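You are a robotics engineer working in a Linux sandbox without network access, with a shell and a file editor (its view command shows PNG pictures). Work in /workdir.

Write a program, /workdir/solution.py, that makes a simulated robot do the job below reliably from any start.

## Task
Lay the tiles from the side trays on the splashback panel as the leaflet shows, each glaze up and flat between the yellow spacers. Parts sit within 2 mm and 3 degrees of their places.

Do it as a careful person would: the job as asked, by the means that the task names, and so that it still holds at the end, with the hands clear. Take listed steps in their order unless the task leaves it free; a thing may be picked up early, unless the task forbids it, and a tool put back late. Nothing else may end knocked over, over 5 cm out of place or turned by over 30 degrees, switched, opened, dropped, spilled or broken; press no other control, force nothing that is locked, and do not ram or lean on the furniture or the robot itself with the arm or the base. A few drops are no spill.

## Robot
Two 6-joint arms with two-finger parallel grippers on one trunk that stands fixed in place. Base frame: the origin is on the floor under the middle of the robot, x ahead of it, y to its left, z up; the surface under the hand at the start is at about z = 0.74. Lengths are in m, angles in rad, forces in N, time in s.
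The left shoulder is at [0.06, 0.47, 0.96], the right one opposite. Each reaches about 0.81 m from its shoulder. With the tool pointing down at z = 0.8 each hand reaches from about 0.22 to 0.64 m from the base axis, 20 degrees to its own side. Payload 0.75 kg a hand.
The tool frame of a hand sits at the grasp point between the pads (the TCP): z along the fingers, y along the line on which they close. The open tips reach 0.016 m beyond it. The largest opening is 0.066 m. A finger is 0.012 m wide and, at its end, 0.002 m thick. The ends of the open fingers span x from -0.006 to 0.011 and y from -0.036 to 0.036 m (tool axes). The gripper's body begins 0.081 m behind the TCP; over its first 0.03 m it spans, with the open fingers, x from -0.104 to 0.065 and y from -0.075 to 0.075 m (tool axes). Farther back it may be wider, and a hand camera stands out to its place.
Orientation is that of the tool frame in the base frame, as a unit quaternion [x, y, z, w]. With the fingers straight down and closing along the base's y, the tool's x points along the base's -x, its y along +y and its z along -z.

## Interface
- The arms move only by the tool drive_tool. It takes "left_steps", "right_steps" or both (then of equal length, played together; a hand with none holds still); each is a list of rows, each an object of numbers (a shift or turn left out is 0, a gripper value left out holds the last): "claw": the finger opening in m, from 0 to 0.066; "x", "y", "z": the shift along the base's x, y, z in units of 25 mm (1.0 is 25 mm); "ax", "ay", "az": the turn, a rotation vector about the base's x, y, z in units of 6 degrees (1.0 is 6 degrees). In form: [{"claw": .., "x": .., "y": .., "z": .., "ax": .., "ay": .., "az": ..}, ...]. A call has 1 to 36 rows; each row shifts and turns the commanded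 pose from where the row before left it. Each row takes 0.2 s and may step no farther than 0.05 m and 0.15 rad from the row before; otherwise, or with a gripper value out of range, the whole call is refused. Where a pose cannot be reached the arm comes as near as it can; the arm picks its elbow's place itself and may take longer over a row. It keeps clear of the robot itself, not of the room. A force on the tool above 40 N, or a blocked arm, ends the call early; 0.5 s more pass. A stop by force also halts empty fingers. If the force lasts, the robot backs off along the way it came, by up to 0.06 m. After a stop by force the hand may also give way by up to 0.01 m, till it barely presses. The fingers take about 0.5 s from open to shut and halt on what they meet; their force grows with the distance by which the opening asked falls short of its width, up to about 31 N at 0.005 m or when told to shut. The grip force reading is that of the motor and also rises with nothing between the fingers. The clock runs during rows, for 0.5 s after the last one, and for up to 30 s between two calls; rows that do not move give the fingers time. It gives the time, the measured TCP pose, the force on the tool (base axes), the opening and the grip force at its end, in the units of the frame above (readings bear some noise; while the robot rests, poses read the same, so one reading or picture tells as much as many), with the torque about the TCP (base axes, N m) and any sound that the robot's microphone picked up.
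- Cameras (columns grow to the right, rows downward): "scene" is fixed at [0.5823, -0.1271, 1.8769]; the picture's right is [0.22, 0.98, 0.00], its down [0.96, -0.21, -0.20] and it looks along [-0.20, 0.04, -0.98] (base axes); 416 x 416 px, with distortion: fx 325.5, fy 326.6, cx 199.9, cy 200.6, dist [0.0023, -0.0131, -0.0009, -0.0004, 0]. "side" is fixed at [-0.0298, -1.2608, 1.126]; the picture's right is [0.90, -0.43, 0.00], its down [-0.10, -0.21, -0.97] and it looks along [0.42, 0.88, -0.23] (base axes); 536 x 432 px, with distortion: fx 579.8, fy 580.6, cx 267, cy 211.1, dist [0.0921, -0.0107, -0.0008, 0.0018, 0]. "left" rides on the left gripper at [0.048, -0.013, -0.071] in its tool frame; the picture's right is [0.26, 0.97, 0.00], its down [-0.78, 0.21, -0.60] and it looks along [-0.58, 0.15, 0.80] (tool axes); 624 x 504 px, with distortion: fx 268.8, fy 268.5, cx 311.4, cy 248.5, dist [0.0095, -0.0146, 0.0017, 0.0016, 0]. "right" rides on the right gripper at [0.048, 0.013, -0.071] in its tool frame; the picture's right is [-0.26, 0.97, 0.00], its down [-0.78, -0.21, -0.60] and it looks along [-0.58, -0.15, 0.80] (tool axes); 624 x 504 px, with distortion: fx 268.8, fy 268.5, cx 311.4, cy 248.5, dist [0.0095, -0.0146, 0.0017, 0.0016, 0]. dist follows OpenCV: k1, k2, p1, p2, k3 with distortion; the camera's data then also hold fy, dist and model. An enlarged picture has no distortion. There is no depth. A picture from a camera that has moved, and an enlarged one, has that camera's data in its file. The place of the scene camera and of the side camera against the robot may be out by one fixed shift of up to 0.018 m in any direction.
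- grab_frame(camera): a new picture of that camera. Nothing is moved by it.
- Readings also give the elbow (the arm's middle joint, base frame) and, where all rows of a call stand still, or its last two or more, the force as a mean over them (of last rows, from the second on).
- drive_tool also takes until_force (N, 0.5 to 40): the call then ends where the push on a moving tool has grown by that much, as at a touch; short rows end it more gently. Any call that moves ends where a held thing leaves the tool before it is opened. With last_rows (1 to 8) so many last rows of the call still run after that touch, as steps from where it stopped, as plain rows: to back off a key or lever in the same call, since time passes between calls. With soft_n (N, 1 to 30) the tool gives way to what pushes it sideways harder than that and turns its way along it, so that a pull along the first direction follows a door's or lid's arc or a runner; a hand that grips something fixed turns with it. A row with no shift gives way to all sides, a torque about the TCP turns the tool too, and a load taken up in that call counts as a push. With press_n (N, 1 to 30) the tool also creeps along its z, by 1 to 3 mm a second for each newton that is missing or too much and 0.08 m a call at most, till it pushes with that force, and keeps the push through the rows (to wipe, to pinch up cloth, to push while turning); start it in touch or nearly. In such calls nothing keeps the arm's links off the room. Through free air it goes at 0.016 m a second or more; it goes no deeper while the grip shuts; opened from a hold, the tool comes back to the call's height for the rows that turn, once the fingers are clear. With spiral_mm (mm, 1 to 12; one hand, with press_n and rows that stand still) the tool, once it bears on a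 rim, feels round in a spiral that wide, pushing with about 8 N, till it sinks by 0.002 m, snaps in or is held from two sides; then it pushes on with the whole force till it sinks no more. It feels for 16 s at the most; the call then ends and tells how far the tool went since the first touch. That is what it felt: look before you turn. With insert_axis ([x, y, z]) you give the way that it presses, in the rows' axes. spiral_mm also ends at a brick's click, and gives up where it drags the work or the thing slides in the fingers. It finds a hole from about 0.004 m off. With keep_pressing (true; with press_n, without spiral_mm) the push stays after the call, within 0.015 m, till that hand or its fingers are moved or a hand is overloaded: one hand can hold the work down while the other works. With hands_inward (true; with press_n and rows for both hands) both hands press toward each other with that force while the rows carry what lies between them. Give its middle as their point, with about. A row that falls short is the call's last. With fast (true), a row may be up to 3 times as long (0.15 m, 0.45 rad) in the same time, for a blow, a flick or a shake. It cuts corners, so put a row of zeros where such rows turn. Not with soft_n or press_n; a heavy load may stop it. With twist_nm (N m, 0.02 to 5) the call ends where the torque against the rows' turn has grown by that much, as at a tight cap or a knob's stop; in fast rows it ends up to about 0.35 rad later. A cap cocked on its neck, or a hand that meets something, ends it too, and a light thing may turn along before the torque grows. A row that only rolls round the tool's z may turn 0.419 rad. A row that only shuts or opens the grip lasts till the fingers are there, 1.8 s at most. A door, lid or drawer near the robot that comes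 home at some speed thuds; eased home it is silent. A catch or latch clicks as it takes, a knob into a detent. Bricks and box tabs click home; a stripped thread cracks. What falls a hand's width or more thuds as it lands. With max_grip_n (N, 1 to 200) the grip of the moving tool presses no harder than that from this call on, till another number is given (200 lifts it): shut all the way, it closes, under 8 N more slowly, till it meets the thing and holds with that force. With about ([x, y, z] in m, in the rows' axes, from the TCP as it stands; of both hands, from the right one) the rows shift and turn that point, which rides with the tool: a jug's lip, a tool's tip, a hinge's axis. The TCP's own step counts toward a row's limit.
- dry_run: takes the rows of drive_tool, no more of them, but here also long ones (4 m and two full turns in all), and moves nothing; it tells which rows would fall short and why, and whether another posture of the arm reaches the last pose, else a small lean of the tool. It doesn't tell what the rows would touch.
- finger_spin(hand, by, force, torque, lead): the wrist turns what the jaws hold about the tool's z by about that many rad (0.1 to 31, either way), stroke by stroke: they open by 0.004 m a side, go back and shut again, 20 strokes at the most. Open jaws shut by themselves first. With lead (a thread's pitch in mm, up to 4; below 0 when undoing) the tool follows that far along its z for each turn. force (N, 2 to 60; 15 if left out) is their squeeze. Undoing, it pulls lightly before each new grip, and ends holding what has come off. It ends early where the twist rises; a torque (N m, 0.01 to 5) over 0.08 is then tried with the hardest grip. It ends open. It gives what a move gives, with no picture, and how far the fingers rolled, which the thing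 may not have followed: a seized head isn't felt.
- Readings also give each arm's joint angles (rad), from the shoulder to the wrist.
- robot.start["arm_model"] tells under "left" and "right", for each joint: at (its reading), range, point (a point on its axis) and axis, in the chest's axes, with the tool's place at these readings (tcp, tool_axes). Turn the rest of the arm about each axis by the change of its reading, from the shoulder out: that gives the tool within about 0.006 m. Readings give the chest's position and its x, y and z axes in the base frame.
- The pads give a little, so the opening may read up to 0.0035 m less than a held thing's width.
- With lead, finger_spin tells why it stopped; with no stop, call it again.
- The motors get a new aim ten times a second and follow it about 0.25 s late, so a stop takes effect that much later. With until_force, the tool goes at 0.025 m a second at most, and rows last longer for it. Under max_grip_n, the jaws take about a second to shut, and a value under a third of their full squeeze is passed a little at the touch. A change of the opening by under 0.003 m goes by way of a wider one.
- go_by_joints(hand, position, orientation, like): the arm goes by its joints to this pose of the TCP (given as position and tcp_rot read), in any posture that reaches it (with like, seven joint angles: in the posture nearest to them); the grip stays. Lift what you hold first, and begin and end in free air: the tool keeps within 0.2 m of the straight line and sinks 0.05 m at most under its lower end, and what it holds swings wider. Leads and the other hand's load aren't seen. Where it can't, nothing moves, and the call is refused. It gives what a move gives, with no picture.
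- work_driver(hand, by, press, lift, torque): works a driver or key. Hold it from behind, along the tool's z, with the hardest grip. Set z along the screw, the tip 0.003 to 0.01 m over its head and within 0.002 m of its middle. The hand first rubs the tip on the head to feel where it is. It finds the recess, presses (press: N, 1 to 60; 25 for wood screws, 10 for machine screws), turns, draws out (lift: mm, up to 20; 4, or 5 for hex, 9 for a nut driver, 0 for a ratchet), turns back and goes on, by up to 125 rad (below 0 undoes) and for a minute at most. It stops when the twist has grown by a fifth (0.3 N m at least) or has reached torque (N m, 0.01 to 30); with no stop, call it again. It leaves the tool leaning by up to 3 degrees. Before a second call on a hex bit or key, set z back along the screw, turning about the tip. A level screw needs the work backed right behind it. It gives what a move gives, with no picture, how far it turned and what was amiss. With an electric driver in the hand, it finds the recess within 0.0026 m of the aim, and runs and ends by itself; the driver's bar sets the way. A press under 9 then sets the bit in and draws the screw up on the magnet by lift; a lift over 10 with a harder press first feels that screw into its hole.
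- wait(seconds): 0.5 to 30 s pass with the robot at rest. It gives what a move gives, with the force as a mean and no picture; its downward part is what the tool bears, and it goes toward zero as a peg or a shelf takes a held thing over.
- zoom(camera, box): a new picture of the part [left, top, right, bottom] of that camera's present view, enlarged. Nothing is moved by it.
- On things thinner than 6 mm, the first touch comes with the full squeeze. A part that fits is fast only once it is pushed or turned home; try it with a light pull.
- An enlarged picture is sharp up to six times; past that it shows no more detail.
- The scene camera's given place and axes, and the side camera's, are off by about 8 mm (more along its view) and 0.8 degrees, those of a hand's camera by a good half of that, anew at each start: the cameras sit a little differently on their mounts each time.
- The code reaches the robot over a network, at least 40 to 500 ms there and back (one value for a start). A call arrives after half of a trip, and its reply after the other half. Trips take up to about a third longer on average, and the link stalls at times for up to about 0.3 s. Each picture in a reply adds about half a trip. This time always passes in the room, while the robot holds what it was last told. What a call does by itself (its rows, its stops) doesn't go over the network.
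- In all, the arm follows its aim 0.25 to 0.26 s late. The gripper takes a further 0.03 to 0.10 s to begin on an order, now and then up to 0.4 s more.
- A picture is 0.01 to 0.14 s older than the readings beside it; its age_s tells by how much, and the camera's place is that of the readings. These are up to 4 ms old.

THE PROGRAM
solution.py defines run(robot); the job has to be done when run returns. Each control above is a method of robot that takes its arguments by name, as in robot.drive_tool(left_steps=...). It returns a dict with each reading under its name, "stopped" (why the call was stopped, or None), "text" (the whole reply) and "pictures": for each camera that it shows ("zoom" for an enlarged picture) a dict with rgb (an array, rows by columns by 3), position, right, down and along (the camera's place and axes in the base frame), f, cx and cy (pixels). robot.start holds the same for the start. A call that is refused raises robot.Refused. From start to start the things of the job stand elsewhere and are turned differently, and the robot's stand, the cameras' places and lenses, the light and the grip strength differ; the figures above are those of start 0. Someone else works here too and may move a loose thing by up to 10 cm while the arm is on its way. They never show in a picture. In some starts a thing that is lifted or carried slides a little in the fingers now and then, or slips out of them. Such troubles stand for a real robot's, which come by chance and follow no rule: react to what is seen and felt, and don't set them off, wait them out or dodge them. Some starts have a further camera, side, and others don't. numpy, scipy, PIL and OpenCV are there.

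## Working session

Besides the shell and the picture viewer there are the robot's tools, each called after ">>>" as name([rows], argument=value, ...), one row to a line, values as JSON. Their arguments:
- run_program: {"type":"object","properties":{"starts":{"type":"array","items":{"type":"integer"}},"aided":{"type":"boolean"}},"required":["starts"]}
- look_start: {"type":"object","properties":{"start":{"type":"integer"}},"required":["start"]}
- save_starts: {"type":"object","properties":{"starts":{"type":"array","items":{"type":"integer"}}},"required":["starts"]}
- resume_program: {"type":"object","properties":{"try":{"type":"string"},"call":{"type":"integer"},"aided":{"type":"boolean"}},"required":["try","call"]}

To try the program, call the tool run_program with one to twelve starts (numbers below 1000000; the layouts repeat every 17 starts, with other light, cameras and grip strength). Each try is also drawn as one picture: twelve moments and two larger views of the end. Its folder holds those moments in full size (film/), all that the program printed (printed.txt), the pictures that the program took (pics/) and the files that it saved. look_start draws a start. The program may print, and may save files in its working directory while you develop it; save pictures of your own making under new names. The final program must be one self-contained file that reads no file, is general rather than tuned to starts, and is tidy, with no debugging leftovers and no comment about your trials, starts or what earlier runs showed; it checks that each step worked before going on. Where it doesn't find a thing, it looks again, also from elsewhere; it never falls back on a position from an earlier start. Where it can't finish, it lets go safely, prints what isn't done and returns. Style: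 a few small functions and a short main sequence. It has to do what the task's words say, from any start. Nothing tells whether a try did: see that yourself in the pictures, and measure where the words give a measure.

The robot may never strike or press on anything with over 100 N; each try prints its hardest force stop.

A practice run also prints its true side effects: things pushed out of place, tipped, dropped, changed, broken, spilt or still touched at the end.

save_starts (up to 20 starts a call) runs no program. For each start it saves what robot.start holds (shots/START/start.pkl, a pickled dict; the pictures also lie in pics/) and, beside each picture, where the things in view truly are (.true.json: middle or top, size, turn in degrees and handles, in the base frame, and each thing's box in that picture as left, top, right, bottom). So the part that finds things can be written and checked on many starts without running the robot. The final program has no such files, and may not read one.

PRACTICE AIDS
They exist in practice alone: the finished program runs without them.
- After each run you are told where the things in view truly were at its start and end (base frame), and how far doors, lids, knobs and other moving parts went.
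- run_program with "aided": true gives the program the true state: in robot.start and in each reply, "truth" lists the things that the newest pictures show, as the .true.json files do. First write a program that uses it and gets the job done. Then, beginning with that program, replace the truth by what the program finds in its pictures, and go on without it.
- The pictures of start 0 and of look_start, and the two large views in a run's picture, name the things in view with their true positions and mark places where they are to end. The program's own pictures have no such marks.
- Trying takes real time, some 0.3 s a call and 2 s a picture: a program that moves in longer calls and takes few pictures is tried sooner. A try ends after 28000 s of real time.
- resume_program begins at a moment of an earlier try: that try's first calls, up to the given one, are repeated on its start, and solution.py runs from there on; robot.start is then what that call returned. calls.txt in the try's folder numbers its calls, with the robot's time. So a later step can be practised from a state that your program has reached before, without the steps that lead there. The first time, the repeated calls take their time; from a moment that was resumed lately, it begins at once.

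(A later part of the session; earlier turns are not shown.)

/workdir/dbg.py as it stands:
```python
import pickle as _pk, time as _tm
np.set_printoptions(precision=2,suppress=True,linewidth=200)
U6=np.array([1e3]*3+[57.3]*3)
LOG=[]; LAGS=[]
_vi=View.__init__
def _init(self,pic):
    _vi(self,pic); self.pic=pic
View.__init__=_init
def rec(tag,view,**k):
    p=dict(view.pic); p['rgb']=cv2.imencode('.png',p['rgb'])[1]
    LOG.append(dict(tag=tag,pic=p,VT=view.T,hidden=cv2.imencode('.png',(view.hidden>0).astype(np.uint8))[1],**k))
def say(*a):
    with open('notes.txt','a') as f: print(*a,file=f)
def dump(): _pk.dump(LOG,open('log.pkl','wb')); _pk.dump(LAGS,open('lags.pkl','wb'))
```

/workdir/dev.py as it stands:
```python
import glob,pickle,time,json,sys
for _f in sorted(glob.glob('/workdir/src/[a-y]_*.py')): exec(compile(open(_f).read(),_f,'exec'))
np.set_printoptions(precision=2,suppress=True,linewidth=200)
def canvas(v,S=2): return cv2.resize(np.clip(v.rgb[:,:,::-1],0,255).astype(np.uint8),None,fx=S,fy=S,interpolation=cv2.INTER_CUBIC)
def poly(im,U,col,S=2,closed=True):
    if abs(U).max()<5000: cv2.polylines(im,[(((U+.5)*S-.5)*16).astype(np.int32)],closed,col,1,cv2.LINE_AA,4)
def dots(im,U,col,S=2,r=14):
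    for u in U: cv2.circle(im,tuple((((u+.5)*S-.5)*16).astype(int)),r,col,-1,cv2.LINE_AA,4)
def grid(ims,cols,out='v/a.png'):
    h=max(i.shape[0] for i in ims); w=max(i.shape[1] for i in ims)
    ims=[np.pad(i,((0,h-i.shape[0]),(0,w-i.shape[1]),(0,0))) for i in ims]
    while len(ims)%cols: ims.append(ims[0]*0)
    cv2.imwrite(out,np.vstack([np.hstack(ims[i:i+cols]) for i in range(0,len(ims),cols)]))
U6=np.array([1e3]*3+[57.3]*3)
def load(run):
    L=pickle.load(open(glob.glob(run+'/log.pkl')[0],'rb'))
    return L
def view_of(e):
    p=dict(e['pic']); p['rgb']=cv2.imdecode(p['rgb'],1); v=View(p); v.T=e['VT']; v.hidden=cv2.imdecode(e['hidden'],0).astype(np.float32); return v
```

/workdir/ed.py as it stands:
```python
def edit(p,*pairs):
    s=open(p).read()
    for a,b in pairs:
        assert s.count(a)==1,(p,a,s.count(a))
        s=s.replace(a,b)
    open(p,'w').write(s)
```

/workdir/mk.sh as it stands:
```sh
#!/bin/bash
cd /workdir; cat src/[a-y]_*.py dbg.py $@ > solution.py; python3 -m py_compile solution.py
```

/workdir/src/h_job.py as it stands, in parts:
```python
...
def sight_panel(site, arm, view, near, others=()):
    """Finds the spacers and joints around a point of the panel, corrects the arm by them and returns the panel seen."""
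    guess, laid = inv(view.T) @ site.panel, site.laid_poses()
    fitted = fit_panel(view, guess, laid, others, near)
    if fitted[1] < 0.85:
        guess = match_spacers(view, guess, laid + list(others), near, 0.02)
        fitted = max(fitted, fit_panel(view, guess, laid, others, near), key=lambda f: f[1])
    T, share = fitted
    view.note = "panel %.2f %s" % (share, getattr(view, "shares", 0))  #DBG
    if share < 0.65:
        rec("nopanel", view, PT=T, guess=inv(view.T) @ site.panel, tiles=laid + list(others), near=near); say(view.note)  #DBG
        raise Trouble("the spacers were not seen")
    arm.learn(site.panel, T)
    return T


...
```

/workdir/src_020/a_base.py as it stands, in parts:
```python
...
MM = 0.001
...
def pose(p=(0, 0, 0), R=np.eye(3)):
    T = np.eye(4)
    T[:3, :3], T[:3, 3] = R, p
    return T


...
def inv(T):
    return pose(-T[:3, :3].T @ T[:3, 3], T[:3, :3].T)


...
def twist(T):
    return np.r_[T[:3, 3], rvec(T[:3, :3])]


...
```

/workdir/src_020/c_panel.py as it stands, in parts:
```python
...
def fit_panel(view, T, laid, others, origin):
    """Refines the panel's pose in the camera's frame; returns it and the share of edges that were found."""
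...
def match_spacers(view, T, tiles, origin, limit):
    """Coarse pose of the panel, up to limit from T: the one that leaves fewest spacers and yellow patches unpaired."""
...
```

View /workdir/v/a.png

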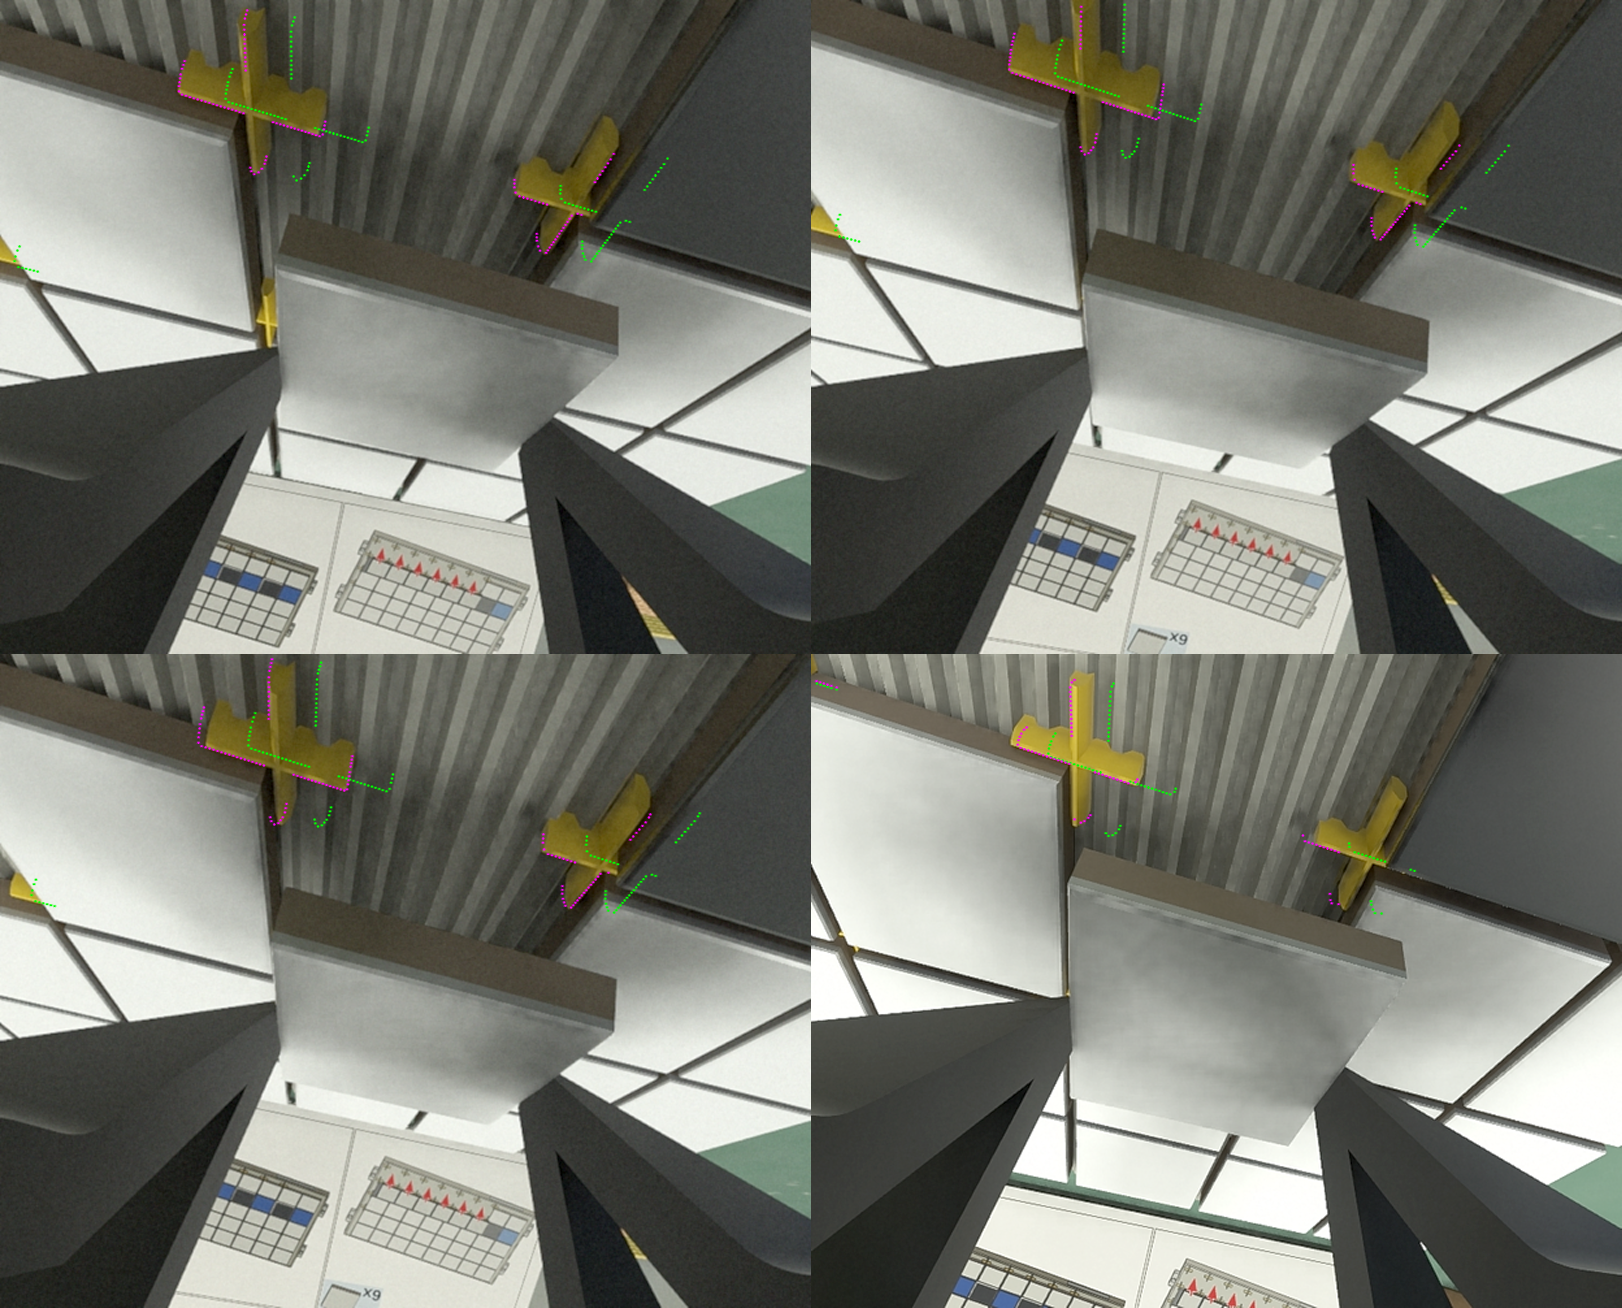

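```bash
cd /workdir; cat > t25.py <<'E'
from dev import *
for run in sorted(glob.glob('runs/01[5-9]_*')+glob.glob('runs/02*_*')):
    if not glob.glob(run+'/log.pkl'): continue
    for i,e in enumerate(load(run)):
        if e['tag']!='nopanel' or 'near' not in e: continue
        v=view_of(e); tiles=e['tiles']; laid=[t for t in tiles if abs(t[2,3])<1e-9]; others=[t for t in tiles if abs(t[2,3])>=1e-9]
        g,near=e['guess'],e['near']
        a=fit_panel(v,g,laid,others,near); g2=match_spacers(v,g,tiles,near,0.02); b=fit_panel(v,g2,laid,others,near)
        a2=fit_panel(v,a[0],laid,others,near); b2=fit_panel(v,b[0],laid,others,near)
        t=time.time()
        c=[fit_panel(v,g@pose((x*MM,y*MM,0)),laid,others,near) for x,y in((5,0),(-5,0),(0,5),(0,-5),(5,5),(5,-5),(-5,5),(-5,-5))]
        best=max(c+[a,b,a2,b2],key=lambda f:f[1])
        off=lambda T:(twist(inv(g@pose(near))@T@pose(near))*U6)
        print(run[5:],i,'%.2f %.2f | %.2f %.2f |'%(a[1],b[1],a2[1],b2[1]),np.array([f[1] for f in c]),off(best[0]),off(b[0]),'%.1f'%(time.time()-t))
E
python3 t25.py
```

```text
018_start16 213 0.64 0.63 | 0.64 0.63 | [0.31 0.22 0.36 0.22 0.22 0.2  0.18 0.1 ] [ 0.6   0.52 -1.12  0.95  1.56  0.55] [ 0.6   0.54 -1.16  1.03  1.62  0.6 ] 0.8
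018_start16 278 0.06 0.25 | 0.06 0.26 | [0.06 0.07 0.14 0.06 0.15 0.06 0.14 0.07] [-19.77  -3.29   6.53  -3.64  -0.31   2.47] [-19.79  -3.28   6.49  -3.84  -0.22   2.54] 0.9
018_start16 283 0.11 0.24 | 0.15 0.25 | [0.11 0.12 0.15 0.05 0.15 0.05 0.15 0.05] [-22.11  -1.06   0.39  -1.1   -0.09   2.41] [-22.31  -1.69   0.8   -1.12  -0.08   2.68] 0.9
018_start16 288 0.11 0.24 | 0.14 0.24 | [0.11 0.11 0.15 0.06 0.15 0.06 0.15 0.06] [-23.83  -3.72   4.03  -3.53  -1.08   1.72] [-23.76  -3.51   3.86  -3.65  -0.97   1.69] 0.9
018_start16 293 0.12 0.23 | 0.15 0.24 | [0.12 0.13 0.15 0.06 0.15 0.05 0.16 0.07] [-22.5   -0.16  -0.76  -2.09  -1.84   0.87] [-22.6   -0.25  -0.54  -2.33  -1.66   0.97] 0.9
018_start16 298 0.12 0.22 | 0.14 0.22 | [0.12 0.11 0.15 0.06 0.15 0.06 0.16 0.07] [-21.52   1.55  -2.95  -1.72  -1.59   1.  ] [-22.69   0.19  -0.85  -2.15  -1.44   1.1 ] 0.9
018_start16 306 0.10 0.20 | 0.12 0.22 | [0.12 0.11 0.14 0.06 0.15 0.06 0.15 0.07] [-21.53   0.01   3.2   -4.43  -0.39   1.51] [-21.99  -4.06   3.97  -4.31  -0.58   2.1 ] 0.9
018_start16 321 0.11 0.22 | 0.12 0.23 | [0.12 0.12 0.14 0.06 0.15 0.05 0.15 0.06] [-22.04  -4.11   4.07  -3.37  -0.71   2.02] [-22.02  -4.17   4.08  -3.55  -0.73   2.01] 0.9
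018_start16 336 0.11 0.22 | 0.12 0.24 | [0.12 0.12 0.14 0.05 0.15 0.05 0.14 0.06] [-21.48  -0.01   2.66  -3.71  -0.65   1.48] [-21.93  -3.63   3.51  -3.41  -0.74   1.97] 1.0
018_start16 337 0.43 0.42 | 0.45 0.45 | [0.45 0.32 0.43 0.36 0.45 0.45 0.33 0.27] [ 0.09  0.22  0.64  0.44 -0.56 -0.  ] [ 0.03  0.19  0.75  0.15 -0.23 -0.06] 1.0
018_start16 418 0.13 0.50 | 0.13 0.73 | [0.15 0.15 0.1  0.08 0.1  0.06 0.1  0.15] [-17.47  -0.34   1.1   -0.6   -4.48  -0.66] [-17.14   0.86   0.31  -0.71  -5.24  -0.55] 0.8
018_start16 435 0.54 0.41 | 0.53 0.41 | [0.49 0.37 0.45 0.48 0.13 0.35 0.1  0.21] [-0.3  -0.21  0.11  0.07  0.06 -0.03] [-2.38 -0.34  0.23  0.13  0.55  0.18] 1.0
018_start18 121 0.33 0.33 | 0.31 0.31 | [0.34 0.34 0.33 0.33 0.34 0.34 0.34 0.25] [ 0.18  2.03 -0.29 -0.33 -1.   -0.5 ] [ 0.15  2.05 -0.27 -0.34 -0.99 -0.52] 1.2
018_start18 131 0.34 0.34 | 0.32 0.32 | [0.34 0.33 0.33 0.34 0.34 0.34 0.34 0.33] [ 0.11  2.02 -0.27 -0.43 -0.93 -0.51] [ 0.18  1.98 -0.35 -0.41 -0.95 -0.48] 1.1
018_start18 141 0.33 0.33 | 0.34 0.34 | [0.33 0.33 0.33 0.33 0.33 0.33 0.33 0.27] [ 0.46  2.11 -0.71 -0.38 -1.34 -0.58] [ 0.34  1.96 -0.26 -0.36 -0.99 -0.49] 1.2
018_start18 204 0.30 0.30 | 0.29 0.29 | [0.3  0.3  0.3  0.3  0.3  0.31 0.3  0.21] [ 0.25  1.77 -0.4  -0.37 -0.85 -0.44] [ 0.14  1.83 -0.29 -0.38 -0.82 -0.48] 1.2
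018_start18 214 0.29 0.29 | 0.29 0.29 | [0.29 0.29 0.29 0.29 0.29 0.29 0.29 0.24] [ 0.27  1.4  -0.08 -0.53 -0.75 -0.48] [ 0.36  1.38 -0.17 -0.5  -0.79 -0.44] 1.2
018_start18 224 0.34 0.34 | 0.35 0.35 | [0.34 0.36 0.36 0.36 0.34 0.34 0.36 0.27] [-0.06  1.75 -0.15 -0.5  -0.84 -0.43] [ 0.03  1.74 -0.24 -0.49 -0.86 -0.42] 1.2
018_start18 276 0.14 0.15 | 0.18 0.15 | [0.17 0.21 0.14 0.17 0.14 0.15 0.16 0.15] [-6.74 -2.32  2.93 -0.66 -0.06  0.67] [-9.92 -7.43  4.41  3.35 -1.13  3.5 ] 0.8
018_start18 290 0.23 0.18 | 0.22 0.18 | [0.19 0.22 0.17 0.23 0.14 0.16 0.22 0.21] [-1.93 -0.08  1.02 -0.47  0.27  0.11] [-2.58 -5.05 -1.49  2.95 -1.18  2.89] 0.8
018_start18 304 0.23 0.17 | 0.22 0.18 | [0.19 0.22 0.15 0.22 0.15 0.17 0.22 0.19] [-1.82 -0.24  1.24 -0.46  0.21  0.07] [-1.51 -6.13 -2.42  3.06 -1.7   3.15] 0.8
018_start18 326 0.24 0.34 | 0.25 0.36 | [0.12 0.24 0.14 0.23 0.14 0.23 0.14 0.23] [-4.51 -1.5  -3.81 -3.16 -2.8  -1.65] [-4.46 -1.22 -3.83 -3.39 -2.77 -1.86] 1.0
018_start18 340 0.32 0.31 | 0.29 0.31 | [0.32 0.31 0.32 0.31 0.16 0.31 0.32 0.31] [-1.94  0.06  0.11 -0.41 -0.43 -0.78] [-1.86  3.12 -1.77 -3.44 -2.04 -2.57] 0.9
018_start18 354 0.30 0.32 | 0.29 0.33 | [0.3  0.31 0.32 0.3  0.13 0.3  0.31 0.32] [-1.75  2.19 -2.09 -2.8  -2.21 -1.98] [-1.65  2.63 -2.06 -3.09 -2.13 -2.31] 0.9
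020_start21 42 0.53 0.57 | 0.96 0.68 | [0.2  0.1  0.38 0.96 0.19 0.38 0.06 0.61] [ 0.76 -6.24 -1.    0.78  0.77 -0.39] [ 3.14 -6.69 -5.22  5.66 -0.45  1.94] 0.7
021_start24 20 0.43 0.61 | 0.88 0.63 | [0.41 0.15 0.3  0.88 0.28 0.87 0.1  0.38] [ 1.78 -7.08 -1.23  0.25  0.63 -0.02] [ 2.28 -7.99 -1.26 -3.39 -0.44 -2.89] 0.6
021_start24 30 0.27 0.62 | 0.30 0.61 | [0.33 0.13 0.29 0.89 0.3  0.89 0.1  0.29] [ 2.25 -6.74 -1.02  0.1   0.51  0.  ] [ 1.66 -7.7  -0.58 -4.57  0.94 -4.05] 0.6
021_start24 40 0.42 0.64 | 0.87 0.63 | [0.41 0.15 0.31 0.88 0.3  0.88 0.08 0.26] [ 2.63 -6.3  -1.04  0.12  0.55  0.11] [ 1.25 -7.87  0.27 -3.95  0.96 -3.65] 0.8
```

```bash
cd /workdir; python3 - <<'E'
from ed import edit
edit('src/h_job.py',
('''        guess = match_spacers(view, guess, laid + list(others), near, 0.02)
        fitted = max(fitted, fit_panel(view, guess, laid, others, near), key=lambda f: f[1])
''','''        starts = [guess @ pose((x, y, 0)) for x, y in itertools.product((0, -6 * MM, 6 * MM), repeat=2)]
        starts.append(match_spacers(view, guess, laid + list(others), near, 0.02))
        fitted = max((fit_panel(view, start, laid, others, near) for start in starts), key=lambda f: f[1])
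'''))
E
./ctx.sh 021_27 "did not get down" 6 2; echo; ./ctx.sh 021_29 "did not get down" 6 2; for s in 27 39 40; do echo; ./ctx.sh 021_$s "lost from sight" 3 2; done; for s in 33 37; do echo; ./ctx.sh 021_$s "not where" 2 2; done
```

```text
MOVE (1, 4) black left direct [552.5 326.05 -33. ] lean 26 back -0 t 392.4
 spot 0.99 [6.2 -9.6 -0.74 -0.99 1.13 -1.41] 2.05
 pick 0.98 [0.58 -0.04 0.3 -0.5 0.09 -0.2 ] black [25. 25. 24.] [70. 61. 51.] [65. 64. 60.] [-5.3, 1.4, 5.9]
 pick 0.94 [-0.08 -0.14 0.21 -0.08 -0.1 -0.04] black [26. 26. 25.] [71. 62. 52.] [65. 64. 60.] [-12.2, 3.7, 13.5]
 pick 0.94 [0.05 0.28 -0.11 -0.19 0.03 0.01] black [22. 22. 22.] [64. 55. 46.] [60. 59. 55.] [0.1, 0.5, 4.7]
 pick 0.91 [-0.18 0.31 -0.33 0.15 0.46 0.2 ] black [21. 22. 21.] [59. 51. 43.] [60. 59. 55.] [-7.7, 2.2, 4.7]
TROUBLE the fingers did not get down beside a tile 428.2
survey 11 unshown []
MOVE (1, 4) black left direct [554. 324.55 57. ] lean 22 back 0 t 435.6

MOVE (2, 4) white right stage [586.5 -478.34 -3. ] lean 18 back 1 t 58.3
 spot 1.00 [5.46 2.24 0.88 0.57 -0.48 -0.45] 1.63
 pick 1.00 [-0.82 0.03 -0.06 0.39 -0.07 0.16] white [79. 86. 84.] [64. 61. 53.] [153. 160. 152.] [-0.4, -0.2, 4.2]
 pick 1.00 [0.36 0.35 0.26 -0.02 -0.12 -0.04] white [75. 82. 81.] [57. 55. 47.] [131. 138. 130.] [-8.0, 0.3, 12.2]
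 pick 1.00 [0.19 0.23 -0.04 0.03 -0. 0.08] white [74. 81. 79.] [58. 55. 48.] [135. 142. 134.] [-7.9, 0.7, 12.8]
 pick 1.00 [0.03 0.44 0.18 0.02 -0.01 0.04] white [76. 82. 80.] [58. 55. 48.] [131. 138. 131.] [-12.8, 0.6, 12.3]
TROUBLE the fingers did not get down beside a tile 97.1
survey 18 unshown []
MOVE (2, 4) white right stage [544.5 -322.34 9. ] lean 18 back 1 t 103.7

MOVE (1, 1) blue right direct [346.2 0.71 91.5 ] lean 18 back 1 t 629.7
 spot 1.00 [-0.31 0.07 -0.14 0.08 -0.08 0.05] 1.25
 pick 0.00 [0. 0.02 -0.01 0. 0. -0. ] black [45. 61. 52.] [45. 62. 52.] [80. 107. 93.] [0.7, -0.5, 5.0]
TROUBLE a tile was lost from sight 636.3
survey 8 blu*0.307,0.068(0.63 1.28 1.79) unshown []
MOVE (1, 1) blue right direct [306.8 67.55 6. ] lean 18 back 1 t 644.7

MOVE (1, 2) black left stage [534.5 292.93 0. ] lean 18 back 1 t 443.1
 spot 1.00 [1.52 0.9 0.22 -0.37 0.9 -1. ] 0.34
 pick 0.07 [0. 1.86 0.77 0.02 -0.08 0.2 ] black [80. 86. 84.] [82. 89. 88.] [96. 104. 101.] [2.3, -1.0, 4.5]
TROUBLE a tile was lost from sight 450.0
survey 9 bla*0.571,0.339(0.69 0.55 1.02) unshown []
MOVE (1, 2) black left stage [570.5 339.43 0. ] lean 18 back 1 t 457.3

MOVE (1, 5) blue left direct [416. 437.23 78.01] lean 18 back 1 t 543.2
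 spot 1.00 [6.39 0.88 0.91 0.31 -0.23 -1.12] 0.88
 pick 0.15 [-2.76 -0.01 -3.19 -0.15 0.28 0.12] black [162. 168. 162.] [161. 167. 162.] [178. 186. 178.] [2.6, -1.4, 4.7]
TROUBLE a tile was lost from sight 558.7
survey 8 blu*0.480,0.428(0.57 1.18 1.98) unshown []
MOVE (1, 5) blue left direct [480.5 428.23 -15. ] lean 18 back 1 t 565.0

MOVE (2, 5) white left direct [364.32 0. 0. ] lean 18 back 1 t 296.4
 spot 0.32 [5.38 4.82 7.16 -0.01 -0.58 -0.31] 0.35
TROUBLE a tile is not where it was 311.9
survey 14 whi*0.363,0.055(0.75 2.04 0.99) unshown []
MOVE (2, 5) white left direct [363.31 54.66 0. ] lean 18 back 1 t 320.2

MOVE (1, 2) black right direct [352.69 0. 0. ] lean 18 back 1 t 471.5
 spot 0.00 [0.01 -0.01 0.01 0. -0. -0. ] 0.22
TROUBLE a tile is not where it was 486.6
survey 9 bla*0.343,0.098(0.50 0.78 0.96) unshown []
MOVE (1, 2) black right direct [342.69 98.38 90.01] lean 22 back 0 t 494.9
```

```bash
cd /workdir; ./mk.sh; rm -rf src_020; cp -r src src_022; df -h /workdir | tail -1; du -sh runs
```

```text
/dev/vda        252G   12G   70G  15% /
11G	runs
```

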